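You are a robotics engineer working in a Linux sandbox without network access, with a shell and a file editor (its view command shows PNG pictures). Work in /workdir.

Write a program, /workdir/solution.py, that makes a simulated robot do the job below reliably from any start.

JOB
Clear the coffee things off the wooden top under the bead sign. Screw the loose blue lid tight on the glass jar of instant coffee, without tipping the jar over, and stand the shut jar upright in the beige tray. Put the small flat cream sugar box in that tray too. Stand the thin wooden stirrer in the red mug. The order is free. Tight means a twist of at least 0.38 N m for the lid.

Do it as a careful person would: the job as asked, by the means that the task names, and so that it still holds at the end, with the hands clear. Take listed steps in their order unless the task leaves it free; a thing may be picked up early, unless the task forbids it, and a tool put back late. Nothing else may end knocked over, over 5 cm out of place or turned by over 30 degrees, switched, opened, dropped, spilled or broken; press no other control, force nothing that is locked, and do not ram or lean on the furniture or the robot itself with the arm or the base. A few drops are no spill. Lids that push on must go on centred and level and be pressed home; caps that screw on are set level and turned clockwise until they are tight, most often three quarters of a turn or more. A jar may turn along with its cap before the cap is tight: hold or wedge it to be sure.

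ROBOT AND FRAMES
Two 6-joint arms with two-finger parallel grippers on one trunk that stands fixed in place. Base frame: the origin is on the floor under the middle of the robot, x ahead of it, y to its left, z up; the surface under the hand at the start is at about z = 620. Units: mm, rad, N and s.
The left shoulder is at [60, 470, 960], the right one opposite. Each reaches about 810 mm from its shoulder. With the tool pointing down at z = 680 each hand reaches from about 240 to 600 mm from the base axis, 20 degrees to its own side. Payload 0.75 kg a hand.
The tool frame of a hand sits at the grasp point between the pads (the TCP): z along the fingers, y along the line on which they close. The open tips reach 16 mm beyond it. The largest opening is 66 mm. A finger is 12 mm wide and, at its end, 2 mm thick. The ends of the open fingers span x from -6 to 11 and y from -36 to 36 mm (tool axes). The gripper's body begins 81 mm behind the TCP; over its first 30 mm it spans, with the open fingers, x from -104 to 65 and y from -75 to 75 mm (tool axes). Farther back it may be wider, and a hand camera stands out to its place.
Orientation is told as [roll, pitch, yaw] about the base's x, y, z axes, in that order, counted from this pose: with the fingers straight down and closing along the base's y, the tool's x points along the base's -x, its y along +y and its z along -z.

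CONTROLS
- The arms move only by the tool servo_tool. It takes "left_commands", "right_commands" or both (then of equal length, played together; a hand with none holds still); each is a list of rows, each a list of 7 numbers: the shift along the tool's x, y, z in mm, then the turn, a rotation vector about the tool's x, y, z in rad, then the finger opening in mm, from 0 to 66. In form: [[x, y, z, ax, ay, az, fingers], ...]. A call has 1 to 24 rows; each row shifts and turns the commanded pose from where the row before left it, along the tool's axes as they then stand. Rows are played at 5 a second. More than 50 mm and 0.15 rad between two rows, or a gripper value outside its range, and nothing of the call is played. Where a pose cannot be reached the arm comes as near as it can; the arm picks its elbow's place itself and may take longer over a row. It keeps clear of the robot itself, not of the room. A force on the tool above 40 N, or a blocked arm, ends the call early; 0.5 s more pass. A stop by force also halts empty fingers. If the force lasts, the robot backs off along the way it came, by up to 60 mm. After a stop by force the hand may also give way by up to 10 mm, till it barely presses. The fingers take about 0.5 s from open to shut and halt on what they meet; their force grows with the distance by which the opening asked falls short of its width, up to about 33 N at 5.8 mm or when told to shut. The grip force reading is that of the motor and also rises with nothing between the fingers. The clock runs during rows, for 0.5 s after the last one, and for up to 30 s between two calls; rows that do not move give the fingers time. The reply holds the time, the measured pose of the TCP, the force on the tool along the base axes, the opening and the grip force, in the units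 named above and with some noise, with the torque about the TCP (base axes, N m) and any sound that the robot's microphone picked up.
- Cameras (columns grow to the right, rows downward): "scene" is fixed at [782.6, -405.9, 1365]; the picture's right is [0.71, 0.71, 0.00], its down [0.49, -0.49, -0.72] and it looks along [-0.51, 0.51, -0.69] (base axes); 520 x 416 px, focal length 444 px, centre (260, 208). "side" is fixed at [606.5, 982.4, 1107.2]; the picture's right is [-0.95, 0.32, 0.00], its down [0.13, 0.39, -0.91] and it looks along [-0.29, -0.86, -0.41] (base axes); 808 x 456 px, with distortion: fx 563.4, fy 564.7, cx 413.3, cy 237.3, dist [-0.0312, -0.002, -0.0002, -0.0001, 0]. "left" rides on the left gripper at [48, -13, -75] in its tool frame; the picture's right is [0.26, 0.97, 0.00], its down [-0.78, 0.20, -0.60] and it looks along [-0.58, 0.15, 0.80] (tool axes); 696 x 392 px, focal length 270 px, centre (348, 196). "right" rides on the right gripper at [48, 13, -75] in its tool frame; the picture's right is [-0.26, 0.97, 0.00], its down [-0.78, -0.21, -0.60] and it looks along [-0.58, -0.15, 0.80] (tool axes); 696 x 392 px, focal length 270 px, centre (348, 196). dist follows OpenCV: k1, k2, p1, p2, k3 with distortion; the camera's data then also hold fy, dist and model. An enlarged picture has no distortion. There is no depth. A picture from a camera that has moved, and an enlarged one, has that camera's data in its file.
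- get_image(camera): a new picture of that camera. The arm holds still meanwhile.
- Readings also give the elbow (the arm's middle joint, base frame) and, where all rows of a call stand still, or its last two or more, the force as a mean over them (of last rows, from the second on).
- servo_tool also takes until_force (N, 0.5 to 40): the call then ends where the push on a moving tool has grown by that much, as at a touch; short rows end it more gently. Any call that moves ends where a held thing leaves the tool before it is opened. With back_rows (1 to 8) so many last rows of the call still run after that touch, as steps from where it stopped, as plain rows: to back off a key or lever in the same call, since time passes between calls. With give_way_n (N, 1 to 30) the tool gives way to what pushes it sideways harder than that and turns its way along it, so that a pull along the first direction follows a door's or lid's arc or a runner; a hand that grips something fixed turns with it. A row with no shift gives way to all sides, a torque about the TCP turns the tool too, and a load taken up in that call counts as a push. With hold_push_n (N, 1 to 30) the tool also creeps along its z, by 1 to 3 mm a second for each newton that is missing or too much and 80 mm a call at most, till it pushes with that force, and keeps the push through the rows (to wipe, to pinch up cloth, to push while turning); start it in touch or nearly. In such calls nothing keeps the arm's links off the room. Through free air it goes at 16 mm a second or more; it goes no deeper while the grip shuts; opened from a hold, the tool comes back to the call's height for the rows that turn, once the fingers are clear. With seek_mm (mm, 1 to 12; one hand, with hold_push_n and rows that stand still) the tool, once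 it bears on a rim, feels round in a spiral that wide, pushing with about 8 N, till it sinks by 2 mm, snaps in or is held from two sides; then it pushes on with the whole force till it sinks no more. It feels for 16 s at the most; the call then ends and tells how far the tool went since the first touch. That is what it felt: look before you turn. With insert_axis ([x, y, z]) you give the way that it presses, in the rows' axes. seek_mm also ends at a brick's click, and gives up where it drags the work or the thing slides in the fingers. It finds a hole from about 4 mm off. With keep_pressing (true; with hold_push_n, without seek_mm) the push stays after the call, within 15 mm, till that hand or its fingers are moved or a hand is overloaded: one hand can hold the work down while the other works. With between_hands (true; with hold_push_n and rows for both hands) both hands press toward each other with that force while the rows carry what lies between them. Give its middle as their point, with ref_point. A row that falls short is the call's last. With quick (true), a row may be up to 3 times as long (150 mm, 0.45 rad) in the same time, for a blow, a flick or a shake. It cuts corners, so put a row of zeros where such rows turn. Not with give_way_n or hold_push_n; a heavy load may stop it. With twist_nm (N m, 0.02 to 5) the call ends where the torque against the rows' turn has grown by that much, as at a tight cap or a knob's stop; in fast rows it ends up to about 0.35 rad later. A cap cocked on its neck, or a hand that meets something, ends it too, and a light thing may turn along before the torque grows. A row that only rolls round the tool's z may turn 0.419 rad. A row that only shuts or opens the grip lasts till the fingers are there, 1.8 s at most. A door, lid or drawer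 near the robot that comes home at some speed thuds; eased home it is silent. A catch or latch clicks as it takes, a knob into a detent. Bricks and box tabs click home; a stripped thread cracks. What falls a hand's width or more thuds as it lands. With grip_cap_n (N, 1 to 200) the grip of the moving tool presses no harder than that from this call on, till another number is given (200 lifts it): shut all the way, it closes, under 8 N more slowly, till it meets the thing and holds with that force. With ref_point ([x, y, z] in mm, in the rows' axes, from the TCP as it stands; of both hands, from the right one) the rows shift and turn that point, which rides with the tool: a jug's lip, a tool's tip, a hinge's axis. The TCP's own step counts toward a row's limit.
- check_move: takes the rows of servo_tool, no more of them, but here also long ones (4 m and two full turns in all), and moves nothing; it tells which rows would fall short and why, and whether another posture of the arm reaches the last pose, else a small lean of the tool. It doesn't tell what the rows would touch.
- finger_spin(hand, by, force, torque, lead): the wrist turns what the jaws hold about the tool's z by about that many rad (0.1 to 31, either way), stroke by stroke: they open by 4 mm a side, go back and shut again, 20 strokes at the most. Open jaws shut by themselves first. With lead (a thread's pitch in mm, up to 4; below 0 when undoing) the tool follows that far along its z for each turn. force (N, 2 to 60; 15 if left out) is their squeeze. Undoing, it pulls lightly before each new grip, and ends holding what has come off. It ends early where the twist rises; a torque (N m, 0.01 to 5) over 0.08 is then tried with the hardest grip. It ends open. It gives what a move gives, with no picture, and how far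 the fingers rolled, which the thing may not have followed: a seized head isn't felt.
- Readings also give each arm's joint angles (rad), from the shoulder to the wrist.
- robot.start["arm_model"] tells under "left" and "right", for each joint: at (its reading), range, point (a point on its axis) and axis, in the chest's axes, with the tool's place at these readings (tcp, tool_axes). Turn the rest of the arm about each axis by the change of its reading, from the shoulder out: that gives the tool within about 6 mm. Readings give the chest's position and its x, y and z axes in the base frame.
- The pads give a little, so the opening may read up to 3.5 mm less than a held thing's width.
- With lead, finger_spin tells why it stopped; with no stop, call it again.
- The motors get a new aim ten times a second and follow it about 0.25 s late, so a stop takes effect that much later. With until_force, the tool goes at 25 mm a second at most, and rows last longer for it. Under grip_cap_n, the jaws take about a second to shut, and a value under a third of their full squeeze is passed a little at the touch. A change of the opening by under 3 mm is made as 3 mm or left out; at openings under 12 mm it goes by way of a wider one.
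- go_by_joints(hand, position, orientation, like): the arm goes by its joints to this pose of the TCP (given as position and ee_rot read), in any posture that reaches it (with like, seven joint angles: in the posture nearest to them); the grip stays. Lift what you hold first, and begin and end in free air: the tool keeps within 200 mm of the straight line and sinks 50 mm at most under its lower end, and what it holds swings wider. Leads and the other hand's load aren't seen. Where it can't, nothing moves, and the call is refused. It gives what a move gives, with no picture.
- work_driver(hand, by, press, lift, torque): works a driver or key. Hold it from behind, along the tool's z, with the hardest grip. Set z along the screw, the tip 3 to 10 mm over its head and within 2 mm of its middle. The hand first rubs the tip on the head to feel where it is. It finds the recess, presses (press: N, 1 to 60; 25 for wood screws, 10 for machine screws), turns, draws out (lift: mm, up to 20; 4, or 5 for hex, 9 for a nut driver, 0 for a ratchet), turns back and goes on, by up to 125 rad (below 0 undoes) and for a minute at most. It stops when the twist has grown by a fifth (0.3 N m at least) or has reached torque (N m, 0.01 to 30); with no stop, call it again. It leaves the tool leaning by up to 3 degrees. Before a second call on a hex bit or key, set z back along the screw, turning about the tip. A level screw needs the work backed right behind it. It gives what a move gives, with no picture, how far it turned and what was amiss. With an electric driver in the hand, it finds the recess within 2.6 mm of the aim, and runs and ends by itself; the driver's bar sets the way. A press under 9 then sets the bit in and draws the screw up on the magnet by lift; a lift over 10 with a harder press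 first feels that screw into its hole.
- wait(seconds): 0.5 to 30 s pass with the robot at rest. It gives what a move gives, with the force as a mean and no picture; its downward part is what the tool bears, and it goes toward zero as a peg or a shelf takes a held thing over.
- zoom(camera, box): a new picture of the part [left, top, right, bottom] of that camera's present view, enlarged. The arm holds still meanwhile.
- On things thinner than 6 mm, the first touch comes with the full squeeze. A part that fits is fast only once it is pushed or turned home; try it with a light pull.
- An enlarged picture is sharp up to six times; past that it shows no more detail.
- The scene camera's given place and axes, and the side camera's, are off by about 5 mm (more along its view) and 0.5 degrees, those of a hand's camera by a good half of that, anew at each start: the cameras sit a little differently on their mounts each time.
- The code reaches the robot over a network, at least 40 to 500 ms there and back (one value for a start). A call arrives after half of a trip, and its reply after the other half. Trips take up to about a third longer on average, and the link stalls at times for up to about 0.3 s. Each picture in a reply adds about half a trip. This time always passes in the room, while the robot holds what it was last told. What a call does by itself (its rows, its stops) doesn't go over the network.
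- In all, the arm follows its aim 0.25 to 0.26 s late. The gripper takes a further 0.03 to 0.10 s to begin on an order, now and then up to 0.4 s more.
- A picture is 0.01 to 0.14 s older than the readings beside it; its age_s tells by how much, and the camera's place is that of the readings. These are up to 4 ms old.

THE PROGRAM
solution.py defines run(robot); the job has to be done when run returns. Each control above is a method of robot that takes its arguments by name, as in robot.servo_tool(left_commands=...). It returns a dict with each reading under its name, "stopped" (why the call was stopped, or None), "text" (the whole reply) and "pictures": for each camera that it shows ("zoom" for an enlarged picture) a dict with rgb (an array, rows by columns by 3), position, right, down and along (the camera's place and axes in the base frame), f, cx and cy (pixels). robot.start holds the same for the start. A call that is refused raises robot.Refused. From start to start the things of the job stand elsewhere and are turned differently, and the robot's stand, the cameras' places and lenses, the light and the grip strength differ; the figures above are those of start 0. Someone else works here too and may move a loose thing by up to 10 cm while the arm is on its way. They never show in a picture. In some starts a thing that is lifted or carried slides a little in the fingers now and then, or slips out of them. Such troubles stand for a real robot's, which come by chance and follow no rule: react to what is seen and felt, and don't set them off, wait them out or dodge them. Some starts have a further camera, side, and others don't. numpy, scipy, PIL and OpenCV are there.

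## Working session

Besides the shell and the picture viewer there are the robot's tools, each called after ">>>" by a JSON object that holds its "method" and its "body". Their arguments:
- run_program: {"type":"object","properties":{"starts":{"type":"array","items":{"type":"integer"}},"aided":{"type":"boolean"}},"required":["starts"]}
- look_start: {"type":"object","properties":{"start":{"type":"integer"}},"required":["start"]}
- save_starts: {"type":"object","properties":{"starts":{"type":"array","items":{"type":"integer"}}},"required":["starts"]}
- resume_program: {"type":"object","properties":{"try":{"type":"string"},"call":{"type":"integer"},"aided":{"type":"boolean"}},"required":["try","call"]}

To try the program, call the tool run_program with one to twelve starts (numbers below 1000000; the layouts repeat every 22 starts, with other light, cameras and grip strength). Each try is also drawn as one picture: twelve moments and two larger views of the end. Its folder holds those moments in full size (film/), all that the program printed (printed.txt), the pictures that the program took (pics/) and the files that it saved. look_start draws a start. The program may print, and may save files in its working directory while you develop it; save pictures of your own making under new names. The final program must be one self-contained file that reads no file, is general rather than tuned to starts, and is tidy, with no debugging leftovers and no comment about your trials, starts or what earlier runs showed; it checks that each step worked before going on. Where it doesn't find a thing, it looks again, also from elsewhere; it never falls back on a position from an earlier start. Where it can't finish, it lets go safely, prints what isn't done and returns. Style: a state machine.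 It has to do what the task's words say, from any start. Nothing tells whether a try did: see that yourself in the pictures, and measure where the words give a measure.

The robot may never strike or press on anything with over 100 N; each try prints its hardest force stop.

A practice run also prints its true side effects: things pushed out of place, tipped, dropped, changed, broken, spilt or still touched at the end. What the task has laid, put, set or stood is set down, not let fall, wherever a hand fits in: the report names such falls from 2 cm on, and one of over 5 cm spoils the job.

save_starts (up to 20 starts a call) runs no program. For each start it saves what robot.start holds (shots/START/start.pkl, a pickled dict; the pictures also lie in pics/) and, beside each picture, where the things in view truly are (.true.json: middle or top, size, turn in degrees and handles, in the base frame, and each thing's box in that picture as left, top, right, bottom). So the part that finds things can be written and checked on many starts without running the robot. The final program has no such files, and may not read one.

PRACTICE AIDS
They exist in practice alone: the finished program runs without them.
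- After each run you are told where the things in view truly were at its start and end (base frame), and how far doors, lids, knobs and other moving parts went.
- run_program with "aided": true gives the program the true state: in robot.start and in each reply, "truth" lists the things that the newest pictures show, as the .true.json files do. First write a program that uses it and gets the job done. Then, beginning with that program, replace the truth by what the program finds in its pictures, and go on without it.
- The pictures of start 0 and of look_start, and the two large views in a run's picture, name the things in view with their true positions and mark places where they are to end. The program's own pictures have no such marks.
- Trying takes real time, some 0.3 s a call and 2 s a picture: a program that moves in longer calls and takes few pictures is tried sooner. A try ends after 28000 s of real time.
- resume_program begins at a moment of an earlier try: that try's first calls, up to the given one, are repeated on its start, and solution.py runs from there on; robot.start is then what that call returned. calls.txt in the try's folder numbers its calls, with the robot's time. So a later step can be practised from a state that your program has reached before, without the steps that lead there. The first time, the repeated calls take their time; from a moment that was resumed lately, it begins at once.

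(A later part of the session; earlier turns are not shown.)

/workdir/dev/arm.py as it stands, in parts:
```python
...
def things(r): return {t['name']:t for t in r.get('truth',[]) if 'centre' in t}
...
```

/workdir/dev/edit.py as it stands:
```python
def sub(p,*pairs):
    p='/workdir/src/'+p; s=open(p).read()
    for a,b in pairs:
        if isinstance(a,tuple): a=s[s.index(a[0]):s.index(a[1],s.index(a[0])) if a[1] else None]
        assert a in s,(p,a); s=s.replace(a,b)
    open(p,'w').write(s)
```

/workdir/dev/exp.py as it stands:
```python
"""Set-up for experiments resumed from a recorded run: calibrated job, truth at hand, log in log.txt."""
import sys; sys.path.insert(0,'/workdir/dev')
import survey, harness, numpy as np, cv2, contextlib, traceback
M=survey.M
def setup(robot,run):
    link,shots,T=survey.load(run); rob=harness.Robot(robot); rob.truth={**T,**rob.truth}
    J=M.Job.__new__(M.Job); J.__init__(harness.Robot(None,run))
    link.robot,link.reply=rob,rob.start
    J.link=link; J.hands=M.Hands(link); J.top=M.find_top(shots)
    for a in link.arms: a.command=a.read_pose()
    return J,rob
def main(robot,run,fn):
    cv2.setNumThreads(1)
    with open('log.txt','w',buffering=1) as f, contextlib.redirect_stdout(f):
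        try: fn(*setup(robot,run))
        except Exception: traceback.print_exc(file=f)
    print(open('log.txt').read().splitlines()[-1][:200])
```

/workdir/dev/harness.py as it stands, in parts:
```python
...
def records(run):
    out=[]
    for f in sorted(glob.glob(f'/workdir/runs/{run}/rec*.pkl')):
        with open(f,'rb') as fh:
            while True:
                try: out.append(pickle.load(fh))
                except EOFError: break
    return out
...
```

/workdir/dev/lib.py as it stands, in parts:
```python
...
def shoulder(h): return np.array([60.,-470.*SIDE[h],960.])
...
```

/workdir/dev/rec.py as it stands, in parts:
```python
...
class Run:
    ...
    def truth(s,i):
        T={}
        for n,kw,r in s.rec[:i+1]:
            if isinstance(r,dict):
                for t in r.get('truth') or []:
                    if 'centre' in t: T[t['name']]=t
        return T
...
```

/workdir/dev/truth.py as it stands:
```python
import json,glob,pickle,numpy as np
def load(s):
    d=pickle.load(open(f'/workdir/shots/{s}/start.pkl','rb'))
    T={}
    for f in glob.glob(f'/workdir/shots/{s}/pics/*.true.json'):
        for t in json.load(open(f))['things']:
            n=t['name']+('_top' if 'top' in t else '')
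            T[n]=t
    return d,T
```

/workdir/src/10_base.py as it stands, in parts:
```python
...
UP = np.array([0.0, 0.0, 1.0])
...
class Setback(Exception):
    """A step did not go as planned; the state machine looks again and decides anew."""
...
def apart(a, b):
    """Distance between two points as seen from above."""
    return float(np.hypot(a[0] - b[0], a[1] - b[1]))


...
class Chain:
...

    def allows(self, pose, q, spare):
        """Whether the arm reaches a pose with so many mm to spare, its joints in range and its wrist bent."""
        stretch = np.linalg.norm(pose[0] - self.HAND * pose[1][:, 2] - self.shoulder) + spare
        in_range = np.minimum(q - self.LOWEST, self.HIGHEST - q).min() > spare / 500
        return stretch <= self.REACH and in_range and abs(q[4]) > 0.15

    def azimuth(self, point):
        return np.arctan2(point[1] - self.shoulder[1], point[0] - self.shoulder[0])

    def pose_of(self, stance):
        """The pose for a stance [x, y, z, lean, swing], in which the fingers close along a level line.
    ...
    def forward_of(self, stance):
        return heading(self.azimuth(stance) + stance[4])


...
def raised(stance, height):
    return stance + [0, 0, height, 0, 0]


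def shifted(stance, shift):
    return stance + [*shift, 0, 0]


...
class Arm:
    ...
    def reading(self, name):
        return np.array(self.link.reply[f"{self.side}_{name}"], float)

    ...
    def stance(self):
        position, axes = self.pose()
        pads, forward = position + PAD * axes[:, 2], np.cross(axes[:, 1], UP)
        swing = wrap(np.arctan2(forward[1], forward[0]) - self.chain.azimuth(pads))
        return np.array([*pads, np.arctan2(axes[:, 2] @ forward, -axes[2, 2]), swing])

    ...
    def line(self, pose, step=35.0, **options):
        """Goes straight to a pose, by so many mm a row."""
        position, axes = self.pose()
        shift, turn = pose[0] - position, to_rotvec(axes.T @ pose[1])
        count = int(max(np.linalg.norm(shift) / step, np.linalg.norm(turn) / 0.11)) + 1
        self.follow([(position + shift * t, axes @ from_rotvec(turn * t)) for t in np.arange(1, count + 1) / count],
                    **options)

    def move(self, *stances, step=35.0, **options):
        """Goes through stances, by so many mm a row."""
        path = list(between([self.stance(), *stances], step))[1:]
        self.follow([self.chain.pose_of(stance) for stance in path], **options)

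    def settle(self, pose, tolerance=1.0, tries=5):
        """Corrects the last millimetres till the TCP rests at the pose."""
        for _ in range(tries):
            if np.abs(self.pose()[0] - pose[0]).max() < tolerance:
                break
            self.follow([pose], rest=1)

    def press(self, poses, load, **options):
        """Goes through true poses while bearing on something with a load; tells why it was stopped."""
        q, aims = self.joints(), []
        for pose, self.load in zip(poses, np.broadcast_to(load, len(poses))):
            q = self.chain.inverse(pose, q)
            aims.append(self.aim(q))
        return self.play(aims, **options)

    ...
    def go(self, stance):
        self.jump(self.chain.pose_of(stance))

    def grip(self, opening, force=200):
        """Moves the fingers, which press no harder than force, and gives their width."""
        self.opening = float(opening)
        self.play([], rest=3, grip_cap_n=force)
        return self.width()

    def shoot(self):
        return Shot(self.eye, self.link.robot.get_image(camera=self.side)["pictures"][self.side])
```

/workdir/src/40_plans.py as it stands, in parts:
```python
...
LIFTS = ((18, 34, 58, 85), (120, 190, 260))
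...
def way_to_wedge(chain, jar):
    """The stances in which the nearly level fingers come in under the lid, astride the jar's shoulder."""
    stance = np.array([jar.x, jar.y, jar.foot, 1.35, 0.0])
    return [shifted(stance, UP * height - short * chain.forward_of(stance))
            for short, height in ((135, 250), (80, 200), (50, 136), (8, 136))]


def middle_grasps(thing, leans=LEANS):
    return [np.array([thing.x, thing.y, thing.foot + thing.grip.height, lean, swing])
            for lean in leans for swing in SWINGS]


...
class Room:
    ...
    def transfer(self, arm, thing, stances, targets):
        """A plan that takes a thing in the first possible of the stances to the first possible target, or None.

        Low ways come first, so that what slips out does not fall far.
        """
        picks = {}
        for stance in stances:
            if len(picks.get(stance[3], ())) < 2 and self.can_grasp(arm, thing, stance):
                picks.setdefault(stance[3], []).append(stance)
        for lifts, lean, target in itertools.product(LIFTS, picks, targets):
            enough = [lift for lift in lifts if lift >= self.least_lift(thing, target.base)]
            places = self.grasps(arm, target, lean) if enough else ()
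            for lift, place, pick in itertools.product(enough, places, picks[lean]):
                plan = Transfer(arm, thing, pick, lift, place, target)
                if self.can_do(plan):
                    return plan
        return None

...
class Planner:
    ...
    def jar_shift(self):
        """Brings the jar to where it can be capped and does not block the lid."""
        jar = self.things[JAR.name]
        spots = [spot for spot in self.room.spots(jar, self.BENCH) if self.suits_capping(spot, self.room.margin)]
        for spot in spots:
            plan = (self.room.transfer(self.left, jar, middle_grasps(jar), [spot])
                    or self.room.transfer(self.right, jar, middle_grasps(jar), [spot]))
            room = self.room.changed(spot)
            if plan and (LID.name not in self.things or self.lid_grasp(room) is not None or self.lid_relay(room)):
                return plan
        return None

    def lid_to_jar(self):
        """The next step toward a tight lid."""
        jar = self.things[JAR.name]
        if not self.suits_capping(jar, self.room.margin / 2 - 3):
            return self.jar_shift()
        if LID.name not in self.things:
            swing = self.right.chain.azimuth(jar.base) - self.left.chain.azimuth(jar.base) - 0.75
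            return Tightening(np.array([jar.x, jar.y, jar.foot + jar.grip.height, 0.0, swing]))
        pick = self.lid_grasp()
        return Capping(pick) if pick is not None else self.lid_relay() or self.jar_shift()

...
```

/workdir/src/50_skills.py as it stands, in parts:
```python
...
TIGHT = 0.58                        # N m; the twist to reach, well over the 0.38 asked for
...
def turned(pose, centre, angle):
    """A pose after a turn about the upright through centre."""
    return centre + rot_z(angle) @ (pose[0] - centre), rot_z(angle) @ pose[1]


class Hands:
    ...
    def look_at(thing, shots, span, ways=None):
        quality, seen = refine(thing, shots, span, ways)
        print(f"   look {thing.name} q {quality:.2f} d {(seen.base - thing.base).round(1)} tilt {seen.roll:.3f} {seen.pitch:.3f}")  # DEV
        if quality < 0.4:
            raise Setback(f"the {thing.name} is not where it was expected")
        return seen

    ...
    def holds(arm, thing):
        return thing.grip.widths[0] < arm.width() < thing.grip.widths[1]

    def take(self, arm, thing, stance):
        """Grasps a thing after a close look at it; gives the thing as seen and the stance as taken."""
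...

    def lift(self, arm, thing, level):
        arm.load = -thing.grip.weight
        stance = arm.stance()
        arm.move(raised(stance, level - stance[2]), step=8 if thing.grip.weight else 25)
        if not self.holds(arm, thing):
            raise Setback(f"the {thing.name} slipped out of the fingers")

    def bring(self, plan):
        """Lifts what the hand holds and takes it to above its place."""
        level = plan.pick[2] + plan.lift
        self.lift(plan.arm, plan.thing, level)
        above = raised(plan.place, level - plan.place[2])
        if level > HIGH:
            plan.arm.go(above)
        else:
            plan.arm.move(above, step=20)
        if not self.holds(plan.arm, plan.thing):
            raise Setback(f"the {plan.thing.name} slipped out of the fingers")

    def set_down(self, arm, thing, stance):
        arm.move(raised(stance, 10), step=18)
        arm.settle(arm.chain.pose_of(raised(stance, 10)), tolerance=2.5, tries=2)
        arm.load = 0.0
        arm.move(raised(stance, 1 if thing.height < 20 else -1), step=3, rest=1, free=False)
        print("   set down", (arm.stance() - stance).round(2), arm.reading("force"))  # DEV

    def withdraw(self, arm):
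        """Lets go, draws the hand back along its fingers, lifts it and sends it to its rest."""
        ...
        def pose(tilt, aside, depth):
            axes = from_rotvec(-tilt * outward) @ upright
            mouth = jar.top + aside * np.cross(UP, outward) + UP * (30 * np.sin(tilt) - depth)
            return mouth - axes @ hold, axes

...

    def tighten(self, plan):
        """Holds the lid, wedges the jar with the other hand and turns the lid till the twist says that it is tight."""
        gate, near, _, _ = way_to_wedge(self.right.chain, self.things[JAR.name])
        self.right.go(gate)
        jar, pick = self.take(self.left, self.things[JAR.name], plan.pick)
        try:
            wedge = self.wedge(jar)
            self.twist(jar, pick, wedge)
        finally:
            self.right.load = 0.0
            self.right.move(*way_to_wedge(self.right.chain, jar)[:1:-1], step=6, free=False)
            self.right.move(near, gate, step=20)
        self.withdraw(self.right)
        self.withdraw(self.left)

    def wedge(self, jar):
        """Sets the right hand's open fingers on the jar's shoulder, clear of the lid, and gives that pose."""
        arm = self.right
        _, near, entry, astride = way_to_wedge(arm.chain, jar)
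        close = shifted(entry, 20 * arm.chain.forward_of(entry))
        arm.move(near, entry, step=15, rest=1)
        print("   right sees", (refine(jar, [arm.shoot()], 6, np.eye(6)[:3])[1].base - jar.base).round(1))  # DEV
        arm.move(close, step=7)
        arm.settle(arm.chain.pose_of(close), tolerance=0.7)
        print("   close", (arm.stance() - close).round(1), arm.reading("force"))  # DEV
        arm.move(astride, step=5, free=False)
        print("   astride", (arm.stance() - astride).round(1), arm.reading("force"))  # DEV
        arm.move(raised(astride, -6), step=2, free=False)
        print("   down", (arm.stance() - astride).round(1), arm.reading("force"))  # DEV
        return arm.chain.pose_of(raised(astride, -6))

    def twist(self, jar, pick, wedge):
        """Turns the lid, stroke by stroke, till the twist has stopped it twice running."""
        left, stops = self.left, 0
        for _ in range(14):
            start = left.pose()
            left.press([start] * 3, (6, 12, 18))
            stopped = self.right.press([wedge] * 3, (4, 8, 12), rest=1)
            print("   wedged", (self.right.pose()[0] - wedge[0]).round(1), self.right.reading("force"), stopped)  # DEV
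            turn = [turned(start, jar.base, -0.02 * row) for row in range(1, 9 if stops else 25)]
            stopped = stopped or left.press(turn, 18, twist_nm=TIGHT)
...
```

```bash
cd /workdir && grep -v 'score\|lid on jar\|in mug' runs/045_start7/log.txt | sed 's/watch [a-z]* \[[0-9 .]*\]//g' | grep -v '^ *$\|at grasp\|width' | cut -c1-170; ls runs/045_start7
```

```text
STEP 278.9 lid_to_jar 24.0 Tightening [372.93 113.41 776.     0.     1.18]
VARIANT 138 8 12 18
            look jar q 1.00 d [-1.2 -1.1  0. ] tilt 0.000 0.000
   look jar q 1.00 d [-0.3 -0.3  0. ] tilt 0.000 0.000
  sees -0.1
  close    hand f-30.2 s -0.2 z 757.9 F f -13 z  8 | lid f-0.9 s-0.5 tilt 0 rel 174.0 jar -72.0 w 66.0 Lz 775.6
  astride  hand f -7.8 s  0.1 z 757.5 F f -15 z  9 | lid f 0.5 s-0.9 tilt 0 rel 175.0 jar -73.0 w 66.0 Lz 775.7
  L press  hand f -7.4 s  0.1 z 757.3 F f -13 z  7 | lid f 0.5 s-0.9 tilt 0 rel 175.0 jar -73.0 w 66.0 Lz 775.4
  R press  hand f -6.6 s  0.4 z 756.7 F f  -7 z 19 | lid f 0.5 s-0.9 tilt 0 rel 175.0 jar -73.0 w 66.0 Lz 775.3
  twist    hand f -6.3 s -0.6 z 756.7 F f   3 z -2 | lid f 1.8 s-1.3 tilt 0 rel 158.0 jar -74.0 w 66.0 Lz 775.5
   stopped in row 21 (left hand): the torque grew by the amount
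  back     hand f -6.5 s  0.3 z 756.8 F f   5 z  9 | lid f 1.4 s-0.4 tilt 0 rel 175.0 jar -73.0 w 66.0 Lz 775.5
  out      hand f-42.9 s  3.4 z 767.3 F f  13 z-13 | lid f-0.4 s-1.4 tilt 0 rel 175.0 jar -72.0 w 66.0 Lz 775.6
  free     hand f-133.1 s -1.4 z 879.3 F f   8 z -8 | lid f-0.4 s-1.4 tilt 0 rel 176.0 jar -73.0 w 66.0 Lz 888.9
VARIANT 139 2 12 18
            look jar q 1.00 d [-0.8  0.9  0. ] tilt 0.000 0.000
   look jar q 1.00 d [-0.3  0.   0. ] tilt 0.000 0.000
  sees -0.2
  close    hand f-30.4 s -0.6 z 757.9 F f  -3 z -6 | lid f 0.9 s 0.5 tilt 0 rel 175.0 jar -73.0 w 66.0 Lz 775.7
  astride  hand f -2.1 s -0.1 z 759.3 F f -14 z  9 | lid f 0.9 s 0.5 tilt 0 rel 175.0 jar -73.0 w 66.0 Lz 775.7
  L press  hand f -2.0 s -0.0 z 759.1 F f -12 z  7 | lid f 0.9 s 0.5 tilt 0 rel 175.0 jar -73.0 w 66.0 Lz 775.3
  R press  hand f -2.0 s  0.7 z 757.0 F f  -2 z 16 | lid f 0.9 s 0.5 tilt 0 rel 175.0 jar -73.0 w 66.0 Lz 775.2
  twist    hand f -1.8 s -0.1 z 757.0 F f   3 z -1 | lid f 1.4 s-0.4 tilt 0 rel 158.0 jar -74.0 w 66.0 Lz 775.2
   stopped in row 21 (left hand): the torque grew by the amount
  back     hand f -1.8 s  0.5 z 757.0 F f   7 z  7 | lid f 0.9 s 0.5 tilt 0 rel 175.0 jar -73.0 w 66.0 Lz 775.3
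  out      hand f-37.9 s  1.0 z 770.4 F f  13 z-13 | lid f-2.2 s-0.1 tilt 0 rel 175.0 jar -73.0 w 66.0 Lz 775.5
  free     hand f-133.2 s -0.7 z 881.7 F f   9 z-10 | lid f-2.2 s-0.1 tilt 0 rel 175.0 jar -74.0 w 66.0 Lz 886.5
VARIANT 141 0 12 18
            look jar q 1.00 d [ 0.7 -0.7  0. ] tilt 0.000 0.000
   look jar q 1.00 d [-0.5 -0.3  0. ] tilt 0.000 0.000
  sees -0.4
  close    hand f-29.7 s -0.1 z 761.1 F f -13 z  9 | lid f 0.5 s-0.9 tilt 0 rel 175.0 jar -74.0 w 66.0 Lz 776.9
  astride  hand f -2.1 s  0.4 z 760.7 F f -14 z 10 | lid f 0.5 s-0.9 tilt 0 rel 175.0 jar -74.0 w 66.0 Lz 777.1
  L press  hand f -1.3 s  0.3 z 760.7 F f -13 z  8 | lid f 0.0 s 0.0 tilt 0 rel 175.0 jar -74.0 w 66.0 Lz 776.8
  R press  hand f -1.7 s  0.8 z 757.2 F f  -4 z 17 | lid f 0.0 s 0.0 tilt 0 rel 175.0 jar -74.0 w 66.0 Lz 776.6
  twist    hand f -1.4 s  0.2 z 756.7 F f   2 z -1 | lid f 1.4 s-0.4 tilt 0 rel 157.0 jar -75.0 w 66.0 Lz 776.6
   stopped in row 22 (left hand): the torque grew by the amount
  back     hand f -1.1 s  1.0 z 757.0 F f   1 z 11 | lid f 1.4 s-0.4 tilt 0 rel 175.0 jar -75.0 w 66.0 Lz 776.7
  out      hand f-38.8 s  2.3 z 766.7 F f  13 z-12 | lid f 0.0 s 0.0 tilt 0 rel 175.0 jar -75.0 w 66.0 Lz 777.6
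  free     hand f-134.6 s  1.7 z 878.8 F f   9 z -9 | lid f 0.9 s 0.5 tilt 0 rel 175.0 jar -75.0 w 66.0 Lz 886.7
VARIANT 141 -4 14 18
            look jar q 1.00 d [-0.3 -0.8  0. ] tilt 0.000 0.000
   look jar q 1.00 d [-0.5 -0.3  0. ] tilt 0.000 0.000
  sees 0.3
  close    hand f-30.5 s -0.2 z 761.4 F f -13 z  9 | lid f 0.0 s 0.0 tilt 0 rel 174.0 jar -75.0 w 66.0 Lz 776.0
  astride  hand f  3.1 s  0.1 z 760.8 F f -14 z  8 | lid f 0.0 s 0.0 tilt 0 rel 174.0 jar -75.0 w 66.0 Lz 776.1
  L press  hand f  3.6 s  0.1 z 760.8 F f -13 z  8 | lid f 0.0 s 0.0 tilt 0 rel 175.0 jar -76.0 w 66.0 Lz 775.8
  R press  hand f  3.5 s  0.4 z 757.1 F f   1 z 16 | lid f 0.0 s 0.0 tilt 0 rel 175.0 jar -76.0 w 66.0 Lz 775.5
  twist    hand f  3.5 s -0.1 z 757.0 F f   2 z -1 | lid f 0.0 s 0.0 tilt 0 rel 158.0 jar -76.0 w 66.0 Lz 775.5
   stopped in row 21 (left hand): the torque grew by the amount
  back     hand f  3.1 s  0.8 z 757.0 F f   7 z  8 | lid f 0.0 s 0.0 tilt 0 rel 178.0 jar -75.0 w 66.0 Lz 775.6
  out      hand f-35.3 s  2.0 z 764.7 F f  12 z-13 | lid f-1.4 s 0.4 tilt 0 rel 178.0 jar -75.0 w 66.0 Lz 775.9
  free     hand f-135.5 s  0.0 z 876.1 F f  10 z -9 | lid f 0.0 s 0.0 tilt 0 rel 178.0 jar -75.0 w 66.0 Lz 884.5
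calls.txt
film
film.png
log.txt
pics
printed.txt
rec00.pkl
solution.py
w0.png
w1.png
w2.png
```

```bash
cd /workdir
ls runs/045_start7/film runs/045_start7/pics | head -30; python - <<'EOF'
import sys; sys.path.insert(0,'/workdir/dev')
import harness
for n,kw,r in harness.records('045_start7'):
    if 'twist_nm' in kw: print(r['text'][:900]); break
EOF
```

```text
runs/045_start7/film:
00_0s.png
01_26s.png
02_57s.png
03_82s.png
04_105s.png
05_131s.png
06_158s.png
07_196s.png
08_245s.png
09_311s.png
10_384s.png
11_458s.png

runs/045_start7/pics:
245_left.json
245_left.png
246_right.json
246_right.png
250_left.json
250_left.png
251_right.json
251_right.png
254_left.json
254_left.png
255_right.json
255_right.png
258_left.json
258_left.png
259_right.json
time_s: 310.6
left_position: [377.2, 108.4, 785.9]
left_ee_rot: [-0.019, 0.002, -0.037]
left_force: [4.3, -4.8, 4.2]
left_ft_torque: [-0.1, 0.19, 0.0]
left_grip_width: 64.0
left_grip_force: 30.2
left_joint angles: [0.845, 0.67, 0.0, 1.513, 0.019, 0.946, 0.796]
left_elbow: [215.1, 296.0, 1158.0]
right_position: [344.8, 110.1, 760.5]
right_ee_rot: [-0.129, -1.339, 1.276]
right_force: [1.0, 2.8, -1.5]
right_ft_torque: [-0.31, 0.12, -0.05]
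right_grip_width: 66.0
right_grip_force: 0.6
right_joint angles: [1.101, 1.047, 0.0, 1.522, -0.059, -0.77, 0.002]
right_elbow: [191.0, -212.1, 1058.1]
left joints allow a turn about the tool's z of: [3.84, -2.269]
chest position: [-0.1, -0.0, 960.2]
chest axes: [[1.0, 0.0, 0.0003], [0.0, 1.0, 0.0001], [-0.0003, -0.0001, 1.0]]
stopped in row 21 (left hand): the torque grew by the amount asked; the commanded pose is now the measured one
```

View /workdir/runs/045_start7/film.png

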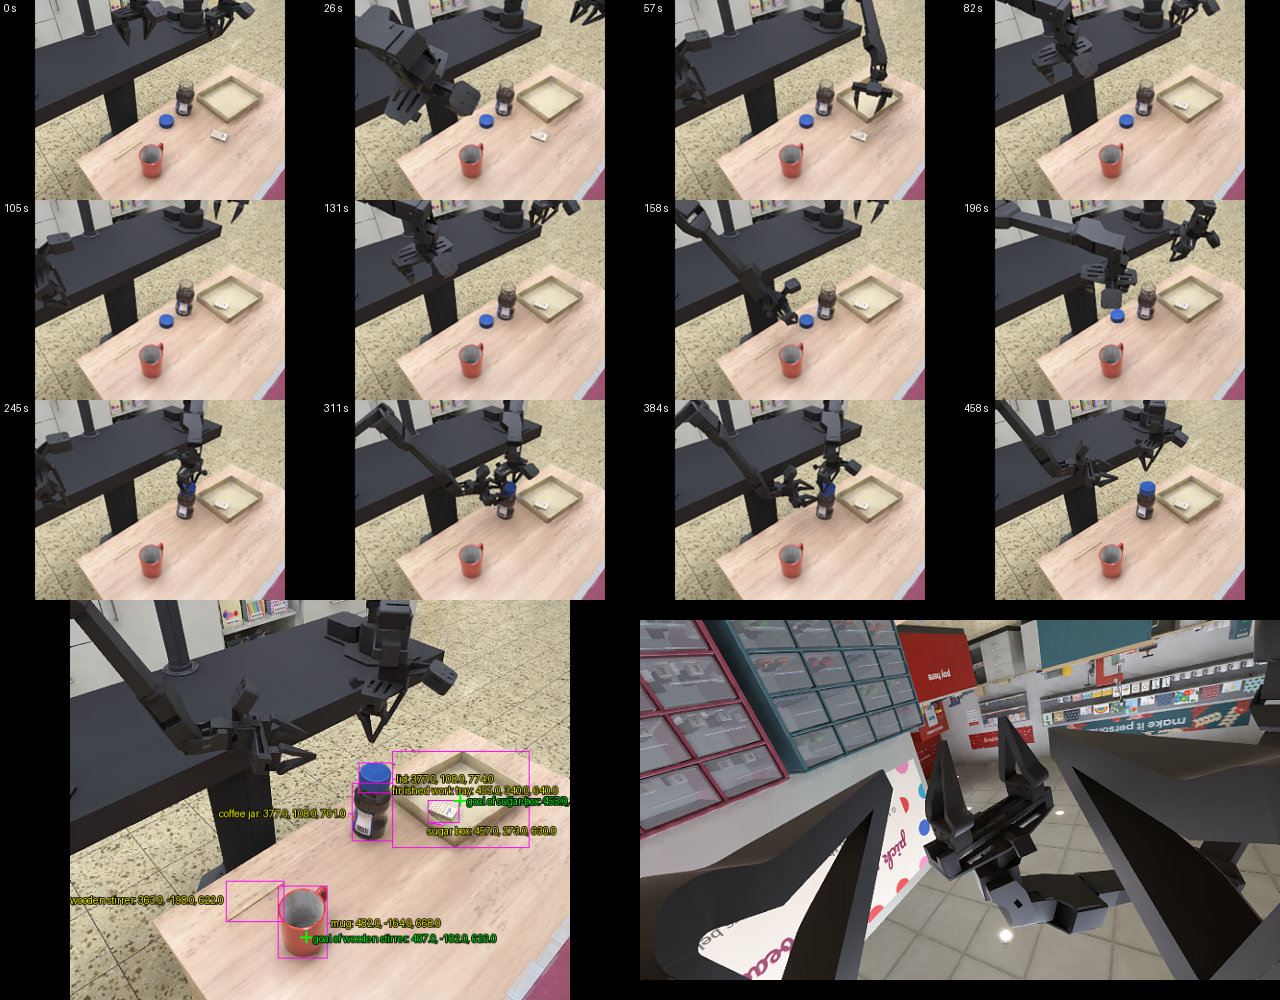

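```bash
cd /workdir/dev && cat > e_wedge2.py <<'EOF'
from exp import *
def fn(J,rob):
    H=J.hands; L,R=J.link.arms
    def tr():
        j,l=rob.truth['coffee jar'],rob.truth['lid']; return np.array(l['centre']),j['tilt'],(l['yaw']-j['yaw'])%360,j['yaw']
    jar=M.SHUT_JAR.at((373,112)); J.things=H.things={'jar':jar}; H.watch=lambda *a:None
    swing=R.chain.azimuth(jar.base)-L.chain.azimuth(jar.base)-0.75
    pick=np.array([jar.x,jar.y,jar.foot+jar.grip.height,0.0,swing])
    gate,near,_,_=M.way_to_wedge(R.chain,jar); R.go(gate)
    jar,pick=H.take(L,jar,pick)
    st=np.array([jar.x,jar.y,jar.foot+141,1.35,0.0]); fw=R.chain.forward_of(st); side=np.cross(M.UP,fw); c0=tr()[0]
    def say(w):
        c,t,rel,jy=tr(); d=R.stance()[:3]-st[:3]; f=R.reading('force')
        print(f'  {w:8s} hand f{d@fw:5.1f} s{d@side:5.1f} z{d[2]+761:6.1f} F f{f@fw:4.0f} z{f[2]:3.0f} | lid f{(c-c0)@fw:4.1f} s{(c-c0)@side:4.1f} tilt {t} rel {rel} jar {jy} Lswing {L.stance()[4]-swing:.2f} Tz {L.reading("ft_torque")[2]}', [l for l in J.link.reply['text'].splitlines() if not l.startswith(('left','right','time','chest'))])
    R.move(near,M.shifted(st,-50*fw),step=15); close=M.shifted(st,-30*fw); R.move(close,step=7); R.settle(R.chain.pose_of(close))
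    R.move(st,step=5,free=False); say('astride')
    start=L.pose()
    for a in (-0.2,-0.4,-0.55,-0.7,-0.85,-1.0,-0.5,0,0.15,0.3,0):
        L.line(M.turned(start,jar.base,a),free=False); say('%.2f'%a)
    for limit in (0.58,0.8,1.1):
        start=L.pose(); L.press([start]*3,(6,12,18)); R.press([R.pose()]*2,(4,8)); R.press([R.pose()]*2,(10,12),rest=1); say('pressed')
        L.press([M.turned(start,jar.base,-0.03*r) for r in range(1,25 if limit<.6 else 14)],18,twist_nm=limit); say('tw %.2f'%limit)
    p=rob.zoom(camera='scene',box=[200,60,400,240])['pictures']['zoom']; cv2.imwrite(f'w.png',p['rgb'][...,::-1])
EOF
cat > ../solution.py <<'EOF'
import sys; sys.path.insert(0,'/workdir/dev')
import exp, e_wedge2
def run(robot):
    exp.main(robot,'044_start7',e_wedge2.fn)
EOF
```

```text
(no output)
```

>>> {"method": "resume_program", "body": {"try": "044_start7", "call": 208, "aided": true}}

```text
start 7: the program ran to its end; ended at 302 s after 43 calls; force stops 0; side effects: coffee jar is still touched; coffee jar/cap is still touched; picture: runs/046_start7/film.png
truly, at the start (base frame, mm): coffee jar middle [359.0, 121.0, 701.0], turned -57.0 degrees; wooden stirrer middle [363.0, -198.0, 622.0], turned -90.0 degrees; staff mug0 top [487.0, -182.0, 626.0], turned 106.0 degrees; finished work tray top [455.0, 340.0, 622.0], turned 85.0 degrees; sugar box middle [559.0, 120.0, 626.0], turned 110.0 degrees; finished work tray middle [455.0, 340.0, 640.0], turned 85.0 degrees; lid middle [360.0, 10.0, 633.0], turned -90.0 degrees; mug middle [482.0, -164.0, 668.0], turned 106.0 degrees
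truly, at the end (base frame, mm): coffee jar middle [379.0, 111.0, 702.0], turned -56.0 degrees; wooden stirrer middle [363.0, -198.0, 622.0], turned -90.0 degrees; staff mug0 top [487.0, -182.0, 626.0], turned 106.0 degrees; finished work tray top [455.0, 340.0, 622.0], turned 85.0 degrees; sugar box middle [457.0, 273.0, 630.0], turned 104.0 degrees; lid middle [379.0, 111.0, 774.0], turned 101.0 degrees; finished work tray middle [455.0, 340.0, 640.0], turned 85.0 degrees; top plan chest drawer middle [559.0, 130.0, 532.0], slid to 0.0 (shut 0.0, open 613.0); mug middle [482.0, -164.0, 668.0], turned 106.0 degrees; second plan chest drawer middle [559.0, 130.0, 431.0], slid to -0.0 (shut 0.0, open 613.0)
truly, parts that move: capsule machine crank turns from 0 (shut) to 1110 (open) degrees: 0 at the start, 0 to 0 on the way, 0 at the end; top plan chest drawer slides from 0 (shut) to 613 (open) mm: 0 at the start, 0 to 0 on the way, 0 at the end; second plan chest drawer slides from 0 (shut) to 613 (open) mm: -0 at the start, -0 to -0 on the way, -0 at the end
  tw 1.10  hand f  0.4 s -0.5 z 759.7 F f  -6 z  1 | lid f 0.9 s-1.8 tilt 0 rel 157.0 jar -56.0 Lswing -0.00 Tz 0.02 ['stopped in row 5 (left hand): the torque grew by the amount asked; the commanded
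```

```bash
cd /workdir && cut -c1-230 runs/046_start7/log.txt
```

```text
   look jar q 1.00 d [-1.2  0.4  0. ] tilt 0.000 0.000
   look jar q 1.00 d [-0.5 -0.5  0. ] tilt 0.000 0.000
   at grasp [-1.46 -0.61 -0.84 -0.    0.  ] [-12.1  12.5   2.2]
   width 63.8 29.6
  astride  hand f -1.4 s  0.1 z 759.7 F f -14 z  9 | lid f 0.5 s-0.9 tilt 0 rel 175.0 jar -73.0 Lswing 0.00 Tz -0.09 []
  -0.20    hand f -1.1 s -1.5 z 759.9 F f -14 z  9 | lid f 1.4 s-2.6 tilt 0 rel 174.0 jar -83.0 Lswing -0.19 Tz 0.16 []
  -0.40    hand f -0.9 s -1.4 z 760.0 F f -13 z  9 | lid f 1.4 s-2.6 tilt 0 rel 167.0 jar -86.0 Lswing -0.35 Tz 0.67 []
  -0.55    hand f -0.3 s -0.9 z 760.4 F f -11 z  8 | lid f 2.3 s-2.2 tilt 0 rel 162.0 jar -88.0 Lswing -0.49 Tz 0.84 []
  -0.70    hand f -0.2 s -3.2 z 760.4 F f  -8 z  7 | lid f 5.9 s-4.8 tilt 1 rel 159.0 jar -96.0 Lswing -0.70 Tz 0.17 []
  -0.85    hand f -0.2 s -1.2 z 760.4 F f  -8 z  7 | lid f-2.2 s-2.3 tilt 0 rel 159.0 jar -106.0 Lswing -0.84 Tz 0.09 []
  -1.00    hand f -0.1 s  0.4 z 760.3 F f  -8 z  6 | lid f-1.8 s-0.9 tilt 0 rel 159.0 jar -115.0 Lswing -1.00 Tz 0.14 []
  -0.50    hand f -0.0 s  0.8 z 760.1 F f  -7 z  6 | lid f-4.0 s-1.0 tilt 0 rel 159.0 jar -86.0 Lswing -0.50 Tz -0.09 []
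  0.00     hand f  0.0 s  0.4 z 759.9 F f  -7 z  6 | lid f-1.8 s-0.9 tilt 0 rel 159.0 jar -58.0 Lswing -0.00 Tz -0.2 []
  0.15     hand f  0.0 s  0.2 z 759.8 F f  -6 z  5 | lid f-1.8 s-0.9 tilt 0 rel 159.0 jar -50.0 Lswing 0.14 Tz -0.16 []
  0.30     hand f -0.1 s  0.0 z 759.6 F f  -5 z  6 | lid f 1.8 s-1.3 tilt 0 rel 159.0 jar -41.0 Lswing 0.29 Tz -0.01 []
  0.00     hand f  0.1 s -0.5 z 759.7 F f  -6 z  7 | lid f 0.9 s-1.8 tilt 0 rel 158.0 jar -54.0 Lswing 0.05 Tz 0.69 []
  pressed  hand f  0.9 s -0.4 z 759.4 F f  -5 z 17 | lid f 0.9 s-1.8 tilt 0 rel 159.0 jar -55.0 Lswing 0.04 Tz -0.02 []
  tw 0.58  hand f  0.8 s -0.8 z 759.5 F f   1 z -1 | lid f 0.9 s-1.8 tilt 0 rel 158.0 jar -55.0 Lswing 0.02 Tz -0.17 ['stopped in row 4 (left hand): the torque grew by the amount asked; the commanded pose is now the measured one']
  pressed  hand f  1.1 s -0.2 z 759.6 F f   8 z  9 | lid f 0.9 s-1.8 tilt 0 rel 158.0 jar -55.0 Lswing 0.02 Tz -0.15 []
  tw 0.80  hand f  1.1 s -0.5 z 759.6 F f  -5 z  1 | lid f 0.9 s-1.8 tilt 0 rel 157.0 jar -55.0 Lswing 0.02 Tz 0.02 ['stopped in row 4 (left hand): the torque grew by the amount asked; the commanded pose is now the measured one']
  pressed  hand f  0.9 s  0.0 z 759.7 F f  17 z  7 | lid f 0.5 s-0.9 tilt 0 rel 157.0 jar -55.0 Lswing 0.02 Tz 0.01 []
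  tw 1.10  hand f  0.4 s -0.5 z 759.7 F f  -6 z  1 | lid f 0.9 s-1.8 tilt 0 rel 157.0 jar -56.0 Lswing -0.00 Tz 0.02 ['stopped in row 5 (left hand): the torque grew by the amount asked; the commanded pose is now the measured one']
```

```bash
cd /workdir/dev
python - <<'EOF'
from edit import sub
sub('10_base.py',
(('    def allows(','    def azimuth('),'''    def stretch(self, pose):
        return np.linalg.norm(pose[0] - self.HAND * pose[1][:, 2] - self.shoulder)

    def allows(self, pose, q, spare):
        """Whether the arm reaches a pose with so many mm to spare, its joints in range and its wrist bent."""
        in_range = np.minimum(q - self.LOWEST, self.HIGHEST - q).min() > spare / 500
        return self.stretch(pose) + spare <= self.REACH and in_range and abs(q[4]) > 0.15

    def strain(self, stance):
        """How unwelcome a stance is: the hand should lean little, but a stretched arm moves badly."""
        return abs(stance[3]) + max(0.0, self.stretch(self.pose_of(stance)) - 500) / 60

'''))
sub('40_plans.py',
('((135, 250), (80, 200), (50, 136), (8, 136))','((135, 250), (80, 200), (50, 141), (0, 141))'),
('''    """The stances in which the nearly level fingers come in under the lid, astride the jar's shoulder."""''',
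 '''    """The stances in which the nearly level fingers come in astride the jar's neck, just above its shoulder."""'''),
('''        for lifts, lean, target in itertools.product(LIFTS, picks, targets):
''','''        leans = sorted(picks, key=lambda lean: arm.chain.strain(picks[lean][0])) if thing.is_round else picks
        for lifts, lean, target in itertools.product(LIFTS, leans, targets):
'''),
('''        for spot in spots:
            plan = (self.room.transfer(self.left, jar, middle_grasps(jar), [spot])
                    or self.room.transfer(self.right, jar, middle_grasps(jar), [spot]))
''','''        arms = sorted((self.left, self.right), key=lambda arm: apart(jar.base, arm.chain.shoulder))
        for spot in spots:
            plan = next(filter(None, (self.room.transfer(arm, jar, middle_grasps(jar), [spot]) for arm in arms)), None)
'''),
('- self.left.chain.azimuth(jar.base) - 0.75','- self.left.chain.azimuth(jar.base) - 0.65'))
sub('50_skills.py',
(('    def lift(','    def bring('),'''    def lift(self, arm, thing, level):
        """Lifts what the hand holds, and pulls harder as long as friction keeps it below that level."""
        arm.load = -thing.grip.weight
        goal = raised(arm.stance(), level - arm.stance()[2])
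        arm.move(goal, step=8 if thing.grip.weight else 25)
        for _ in range(4):
            short = level - arm.stance()[2]
            if short > 4:
                arm.press([arm.chain.pose_of(goal)] * 2, arm.load - min(short / 2, 4))
        print("   lifted", (arm.stance() - goal).round(1), arm.load, arm.reading("force"))  # DEV
        if not self.holds(arm, thing):
            raise Setback(f"the {thing.name} slipped out of the fingers")
        if level - arm.stance()[2] > 10:
            raise Setback(f"the {thing.name} could not be lifted")

'''),
('''        arm.move(raised(stance, 10), step=18)
''','''        arm.load = -thing.grip.weight
        arm.move(raised(stance, 10), step=18)
'''),
(('    def tighten(',None),'''    def tighten(self, plan):
        """Holds the lid, wedges the jar with the other hand and turns the lid till the twist says that it is tight."""
        gate, near, _, _ = way_to_wedge(self.right.chain, self.things[JAR.name])
        self.right.go(gate)
        jar, pick = self.take(self.left, self.things[JAR.name], plan.pick)
        try:
            self.straddle(jar)
            self.twist(jar, pick)
        finally:
            self.left.press([self.left.pose()], 0)
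            self.right.load, stance = 0.0, self.right.stance()
            self.right.move(shifted(stance, -45 * self.right.chain.forward_of(stance)), step=6, free=False)
            self.right.move(near, gate, step=20)
        self.withdraw(self.right)
        self.withdraw(self.left)

    def straddle(self, jar):
        """Brings the right hand's open fingers astride the jar's neck."""
        arm = self.right
        _, near, entry, astride = way_to_wedge(arm.chain, jar)
        forward = arm.chain.forward_of(astride)
        arm.move(near, entry, step=15, rest=1)
        across = np.cross(UP, forward)
        astride = shifted(astride, across * (across @ (self.look_at(jar, [arm.shoot()], 6, np.eye(6)[:3]).base - jar.base)))
        close = shifted(astride, -30 * forward)
        arm.move(close, step=7)
        arm.settle(arm.chain.pose_of(close))
        arm.move(astride, step=5, free=False)
        print("   astride", (arm.stance() - astride).round(1), arm.reading("force"))  # DEV
        if apart(arm.stance(), astride) > 5:
            raise Setback("the fingers did not get astride the jar")

    def twist(self, jar, pick):
        """Wedges the right hand's fingers down on the jar's shoulder and turns the lid till it has stopped twice."""
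        left, right, stops = self.left, self.right, 0
        while stops < 2:
            if pick[4] - left.stance()[4] > 0.7 + 0.25 * stops:
                raise Setback("the lid is not tight yet")
            start = left.pose()
            turn = [turned(start, jar.base, -0.02 * row) for row in range(1, 11 if stops else 25)]
            stopped = (left.press([start] * 3, (6, 12, 18)) or right.press([right.pose()] * 2, (4, 8))
                       or right.press([right.pose()] * 2, (10, 12), rest=1))
            print("   wedged", right.stance()[2].round(1), right.reading("force"), stopped)  # DEV
            if not stopped and abs(right.stance()[2] - jar.foot - 138) > 7:
                raise Setback("the fingers do not bear on the jar's shoulder")
            stopped = stopped or left.press(turn, 18, twist_nm=TIGHT)
            print("   twist %.3f" % (pick[4] - left.stance()[4]), left.reading("ft_torque"), (stopped or "")[:50])  # DEV
            if stopped and "torque" not in stopped:
                raise Setback(f"tightening was stopped: {stopped}")
            stops = stops + 1 if stopped else 0
'''))
EOF
python t_plan.py 2>&1 | cut -c1-200; grep -n 'STEP\|Setback' ../runs/044_start3/log.txt | cut -c1-330 | tail -12
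```

```text
0 24 l sug l0.5 h85 | 4 l jar l0.0 h18 | 4 cap | 24 l jar l0.0 h58 | 12 r sti l0.0 h300  4s
1 24 l jar l0.0 h18 | 24 l lid l0.2 h190 | 24 cap | 24 l jar l0.0 h58 | 12 l sug l0.5 h58 | 24 r sti l-0.3 h300  2s
2 24 l sug l0.3 h85 | 24 l jar l0.0 h18 | 24 r lid l0.0 h18 | 24 cap | 24 l jar l0.0 h58 | 24 r sti l-0.3 h300  3s
3 24 l sug l0.2 h85 | 24 l jar l0.0 h18 | 24 l lid l0.2 h190 | 24 cap | 24 l jar l0.0 h58 | 24 r sti l-0.3 h300  2s
4 24 l jar l0.2 h18 | 24 r lid l0.0 h18 | 24 cap | 24 l jar l0.2 h58 | 24 r sug l0.5 h18 | 12 l sug l0.0 h58 | 24 r sti l-0.3 h300  2s
5 24 l sug l0.5 h85 | 24 l jar l0.0 h18 | 24 l lid l0.2 h190 | 24 cap | 24 l jar l0.0 h58 | 4 r sti l0.0 h300  1s
6 24 l sug l0.2 h85 | 24 l jar l0.0 h18 | 24 l lid l0.2 h190 | 24 cap | 24 l jar l0.0 h58 | 12 r sti l-0.1 h300  3s
7 24 l jar l0.0 h18 | 24 r lid l0.5 h58 | 24 cap | 24 l jar l0.0 h58 | 12 l sug l0.5 h58 | 24 r sti l-0.3 h300  1s
8 24 l sug l0.6 h85 | 24 l jar l0.0 h18 | 24 r lid l0.0 h18 | 24 cap | 12 l jar l0.0 h58 | 24 r sti l-0.3 h300  1s
9 24 l jar l0.2 h18 | 24 l lid l0.2 h190 | 24 cap | 24 l jar l0.0 h58 | 12 l sug l0.5 h58 | 24 r sti l-0.3 h300  2s
10 12 r jar l0.5 h18 | 12 r lid l0.0 h18 | 12 cap | 24 l jar l0.0 h58 | 24 r sug l0.5 h18 | 12 l sug l0.0 h58 | 24 r sti l-0.3 h300  2s
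11 12 r jar l0.5 h18 | 12 r lid l0.0 h18 | 12 cap | 24 l jar l0.0 h58 | 24 r sug l0.6 h85 | 12 l sug l0.0 h58 | 24 r sti l-0.1 h300  3s
12 24 l sug l0.3 h190 | 24 l jar l0.0 h18 | 24 cap | 24 l jar l0.0 h58 | 12 r sti l0.2 h300  2s
13 24 l sug l0.5 h85 | 24 l jar l0.0 h58 | 24 l lid l0.2 h190 | 24 cap | 24 l jar l0.0 h58 | 24 r sti l-0.3 h300  2s
14 24 l sug l0.3 h85 | 24 l jar l0.0 h18 | 24 l lid l0.2 h190 | 24 cap | 24 l jar l0.0 h58 | 24 r sti l-0.3 h300  1s
15 24 l sug l0.6 h85 | 24 l jar l0.0 h58 | 24 r lid l0.6 h18 | 24 cap | 24 l jar l0.0 h58 | 12 r sti l-0.3 h300  1s
16 24 l sug l0.3 h85 | 24 l jar l0.0 h18 | 24 l lid l0.2 h190 | 24 cap | 24 l jar l0.0 h58 | 24 r sti l-0.3 h300  1s
17 12 l jar l0.2 h18 | 12 r lid l0.0 h18 | 12 cap | 24 l jar l0.0 h58 | 12 l sug l0.3 h58 | 24 r sti l-0.3 h300  6s
18 24 l sug l0.3 h85 | 24 l jar l0.0 h18 | 24 cap | 24 l jar l0.0 h58 | 24 r sti l-0.1 h300  2s
19 24 l sug l0.3 h85 | 24 l jar l0.0 h18 | 24 r lid l0.5 h58 | 24 cap | 24 l jar l0.0 h58 | 24 r sti l-0.1 h300  1s
20 24 l sug l0.0 h85 | 24 l jar l0.0 h18 | 24 l lid l0.2 h190 | 24 cap | 24 l jar l0.0 h58 | 24 r sti l-0.3 h300  3s
21 24 l jar l0.5 h18 | 24 r lid l0.0 h18 | 24 cap | 24 l jar l0.0 h58 | 4 r sug l0.2 h18 | 12 l sug l0.0 h58 | 24 r sti l-0.3 h300  3s
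83:STEP 427.9 lid_to_jar 24.0 Tightening [372.   102.07 776.     0.     1.19]
120:Setback: the right arm was stopped: stopped in row 11 (right hand): the force on the tool passed its limit at 40 N (the readings are from after the stop); the commanded pose is now the measured one.
128:STEP 734.6 lid_to_jar 24.0 Tightening [370.52  99.67 776.     0.     1.2 ]
165:Setback: the lid does not get tight.
181:STEP 1064.2 lid_to_jar 24.0 Tightening [379.81 121.33 776.     0.     1.16]
209:STEP 1188.4 jar_to_tray 24.0 Transfer [381.93 123.44 776.     0.     0.  ] left jar 58 [489.97 363.88 780.     0.     0.  ]
230:STEP 1288.7 stirrer_to_mug 24.0 Transfer [ 301.21 -274.82  626.5    -0.35    1.11] right stirrer 300 [ 601.04 -153.64  746.15    1.1     0.  ]
235:Setback: go_by_joints was refused: it found no way there; nothing moved.
252:STEP 1396.6 stirrer_to_mug 24.0 Transfer [ 304.17 -274.79  626.5    -0.35    1.11] right stirrer 300 [ 601.04 -153.43  746.15    1.1     0.  ]
255:Setback: the stirrer has been moved.
271:STEP 1479.6 stirrer_to_mug 24.0 Transfer [ 304.27 -274.69  626.5    -0.35    1.11] right stirrer 300 [ 601.04 -153.64  746.15    1.1     0.  ]
276:Setback: go_by_joints was refused: it found no way there; nothing moved.
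```

```bash
cd /workdir/dev && python - <<'EOF'
from survey import *
import glob
for p in sorted(glob.glob('/workdir/runs/04[34]_*')):
    run=os.path.basename(p); rec=harness.records(run); last=None; n=0
    for i,(nm,kw,r) in enumerate(rec):
        if nm=='go_by_joints':
            n+=1
            if isinstance(r,str):
                h=kw['hand']; print(run,i,h,'from',last[h+'_position'],np.delete(last[h+'_joint angles'],2),'\n    to',np.round(kw['position']),np.delete(kw['like'],2), r[:200])
        if isinstance(r,dict) and 'left_position' in r: last=r
R=harness.records('044_start3'); 
for i,(nm,kw,r) in enumerate(R):
    if nm=='go_by_joints' and 690<i<740 and isinstance(r,dict) and kw['hand']=='right': print(i,r['time_s'],np.delete(kw['like'],2),np.delete(r['right_joint angles'],2),r['right_position'])
print(R[0][2]['arm_model']['right'])
EOF
```

```text
043_start2 339 right from [411.1, -264.0, 932.9] [ 0.64  0.38  1.51 -0.22  1.5  -0.82] 
    to [ 586. -136.  925.] [ 0.7   0.56  1.57  1.57 -0.44 -1.16] it found no way there; nothing moved
043_start2 379 right from [413.0, -263.3, 932.6] [ 0.64  0.38  1.5  -0.22  1.49 -0.83] 
    to [ 586. -137.  925.] [ 0.7   0.56  1.58  1.57 -0.44 -1.16] it found no way there; nothing moved
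043_start2 419 right from [415.9, -264.9, 933.6] [ 0.63  0.39  1.5  -0.22  1.49 -0.84] 
    to [ 586. -136.  925.] [ 0.7   0.56  1.57  1.57 -0.44 -1.16] it found no way there; nothing moved
044_start3 743 right from [440.8, -154.8, 930.0] [ 0.73  0.23  1.83 -0.16  0.55 -0.42] 
    to [ 590. -144.  942.] [ 0.55  0.49  1.7  -0.02 -0.21 -0.01] it found no way there; nothing moved
044_start3 859 right from [442.8, -157.9, 929.7] [ 0.72  0.22  1.83 -0.16  0.54 -0.43] 
    to [ 590. -144.  942.] [ 0.55  0.49  1.7  -0.02 -0.21 -0.01] it found no way there; nothing moved
691 1227.1 [0.67 0.21 1.59 0.12 1.48 0.63] [0.67 0.21 1.6  0.12 1.48 0.63] [345.5, -213.1, 971.8]
710 1254.8 [0.57 0.31 1.67 0.27 1.18 1.03] [0.57 0.36 1.66 0.27 1.18 1.03] [389.2, -200.7, 896.4]
711 1256.5 [ 0.44 -0.06  2.24  0.27  0.78  0.75] [ 0.45 -0.03  2.23  0.27  0.79  0.75] [336.9, -295.0, 891.4]
728 1288.7 [ 0.23 -0.27  2.24  0.44  0.96 -1.34] [ 0.23 -0.27  2.24  0.44  0.97 -1.34] [337.2, -332.7, 969.0]
729 1290.6 [ 0.91  0.15  2.03 -0.33  1.14 -0.79] [ 0.9   0.15  2.04 -0.32  1.13 -0.8 ] [301.5, -254.6, 884.6]
{'at': [0.7772, 0.40945, 0.0, 1.33553, -0.00035, 1.41058, 0.77475], 'range': [[-3.05433, 3.05433], [-1.81514, 1.22173], [0.0, 0.0], [0.03491, 3.10669], [-3.05433, 3.05433], [-1.8326, 2.19911], [-3.05433, 3.05433]], 'point': [[60.0, -470.0, -48.1], [60.0, -470.0, 0.0], [60.0, -470.0, 0.0], [184.1, -347.9, 251.5], [324.5, -209.8, 216.8], [394.7, -140.7, 199.5], [393.7, -141.8, 94.7]], 'axis': [[0.0, 0.0, 1.0], [-0.7013, 0.7129, 0.0], [0.0, 0.0, 0.0], [-0.7013, 0.7129, 0.0], [0.7021, 0.6907, -0.1734], [-0.7013, 0.7128, -0.0004], [-0.0098, -0.0101, -0.9999]], 'slides': [False, False, False, False, False, False, False], 'tcp': [392.8, -142.7, -0.3], 'tool_axes': [[-1.0, -0.0018, 0.009], [-0.0018, 0.9999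, -0.0101], [-0.009, -0.0101, -0.9999]]}
```

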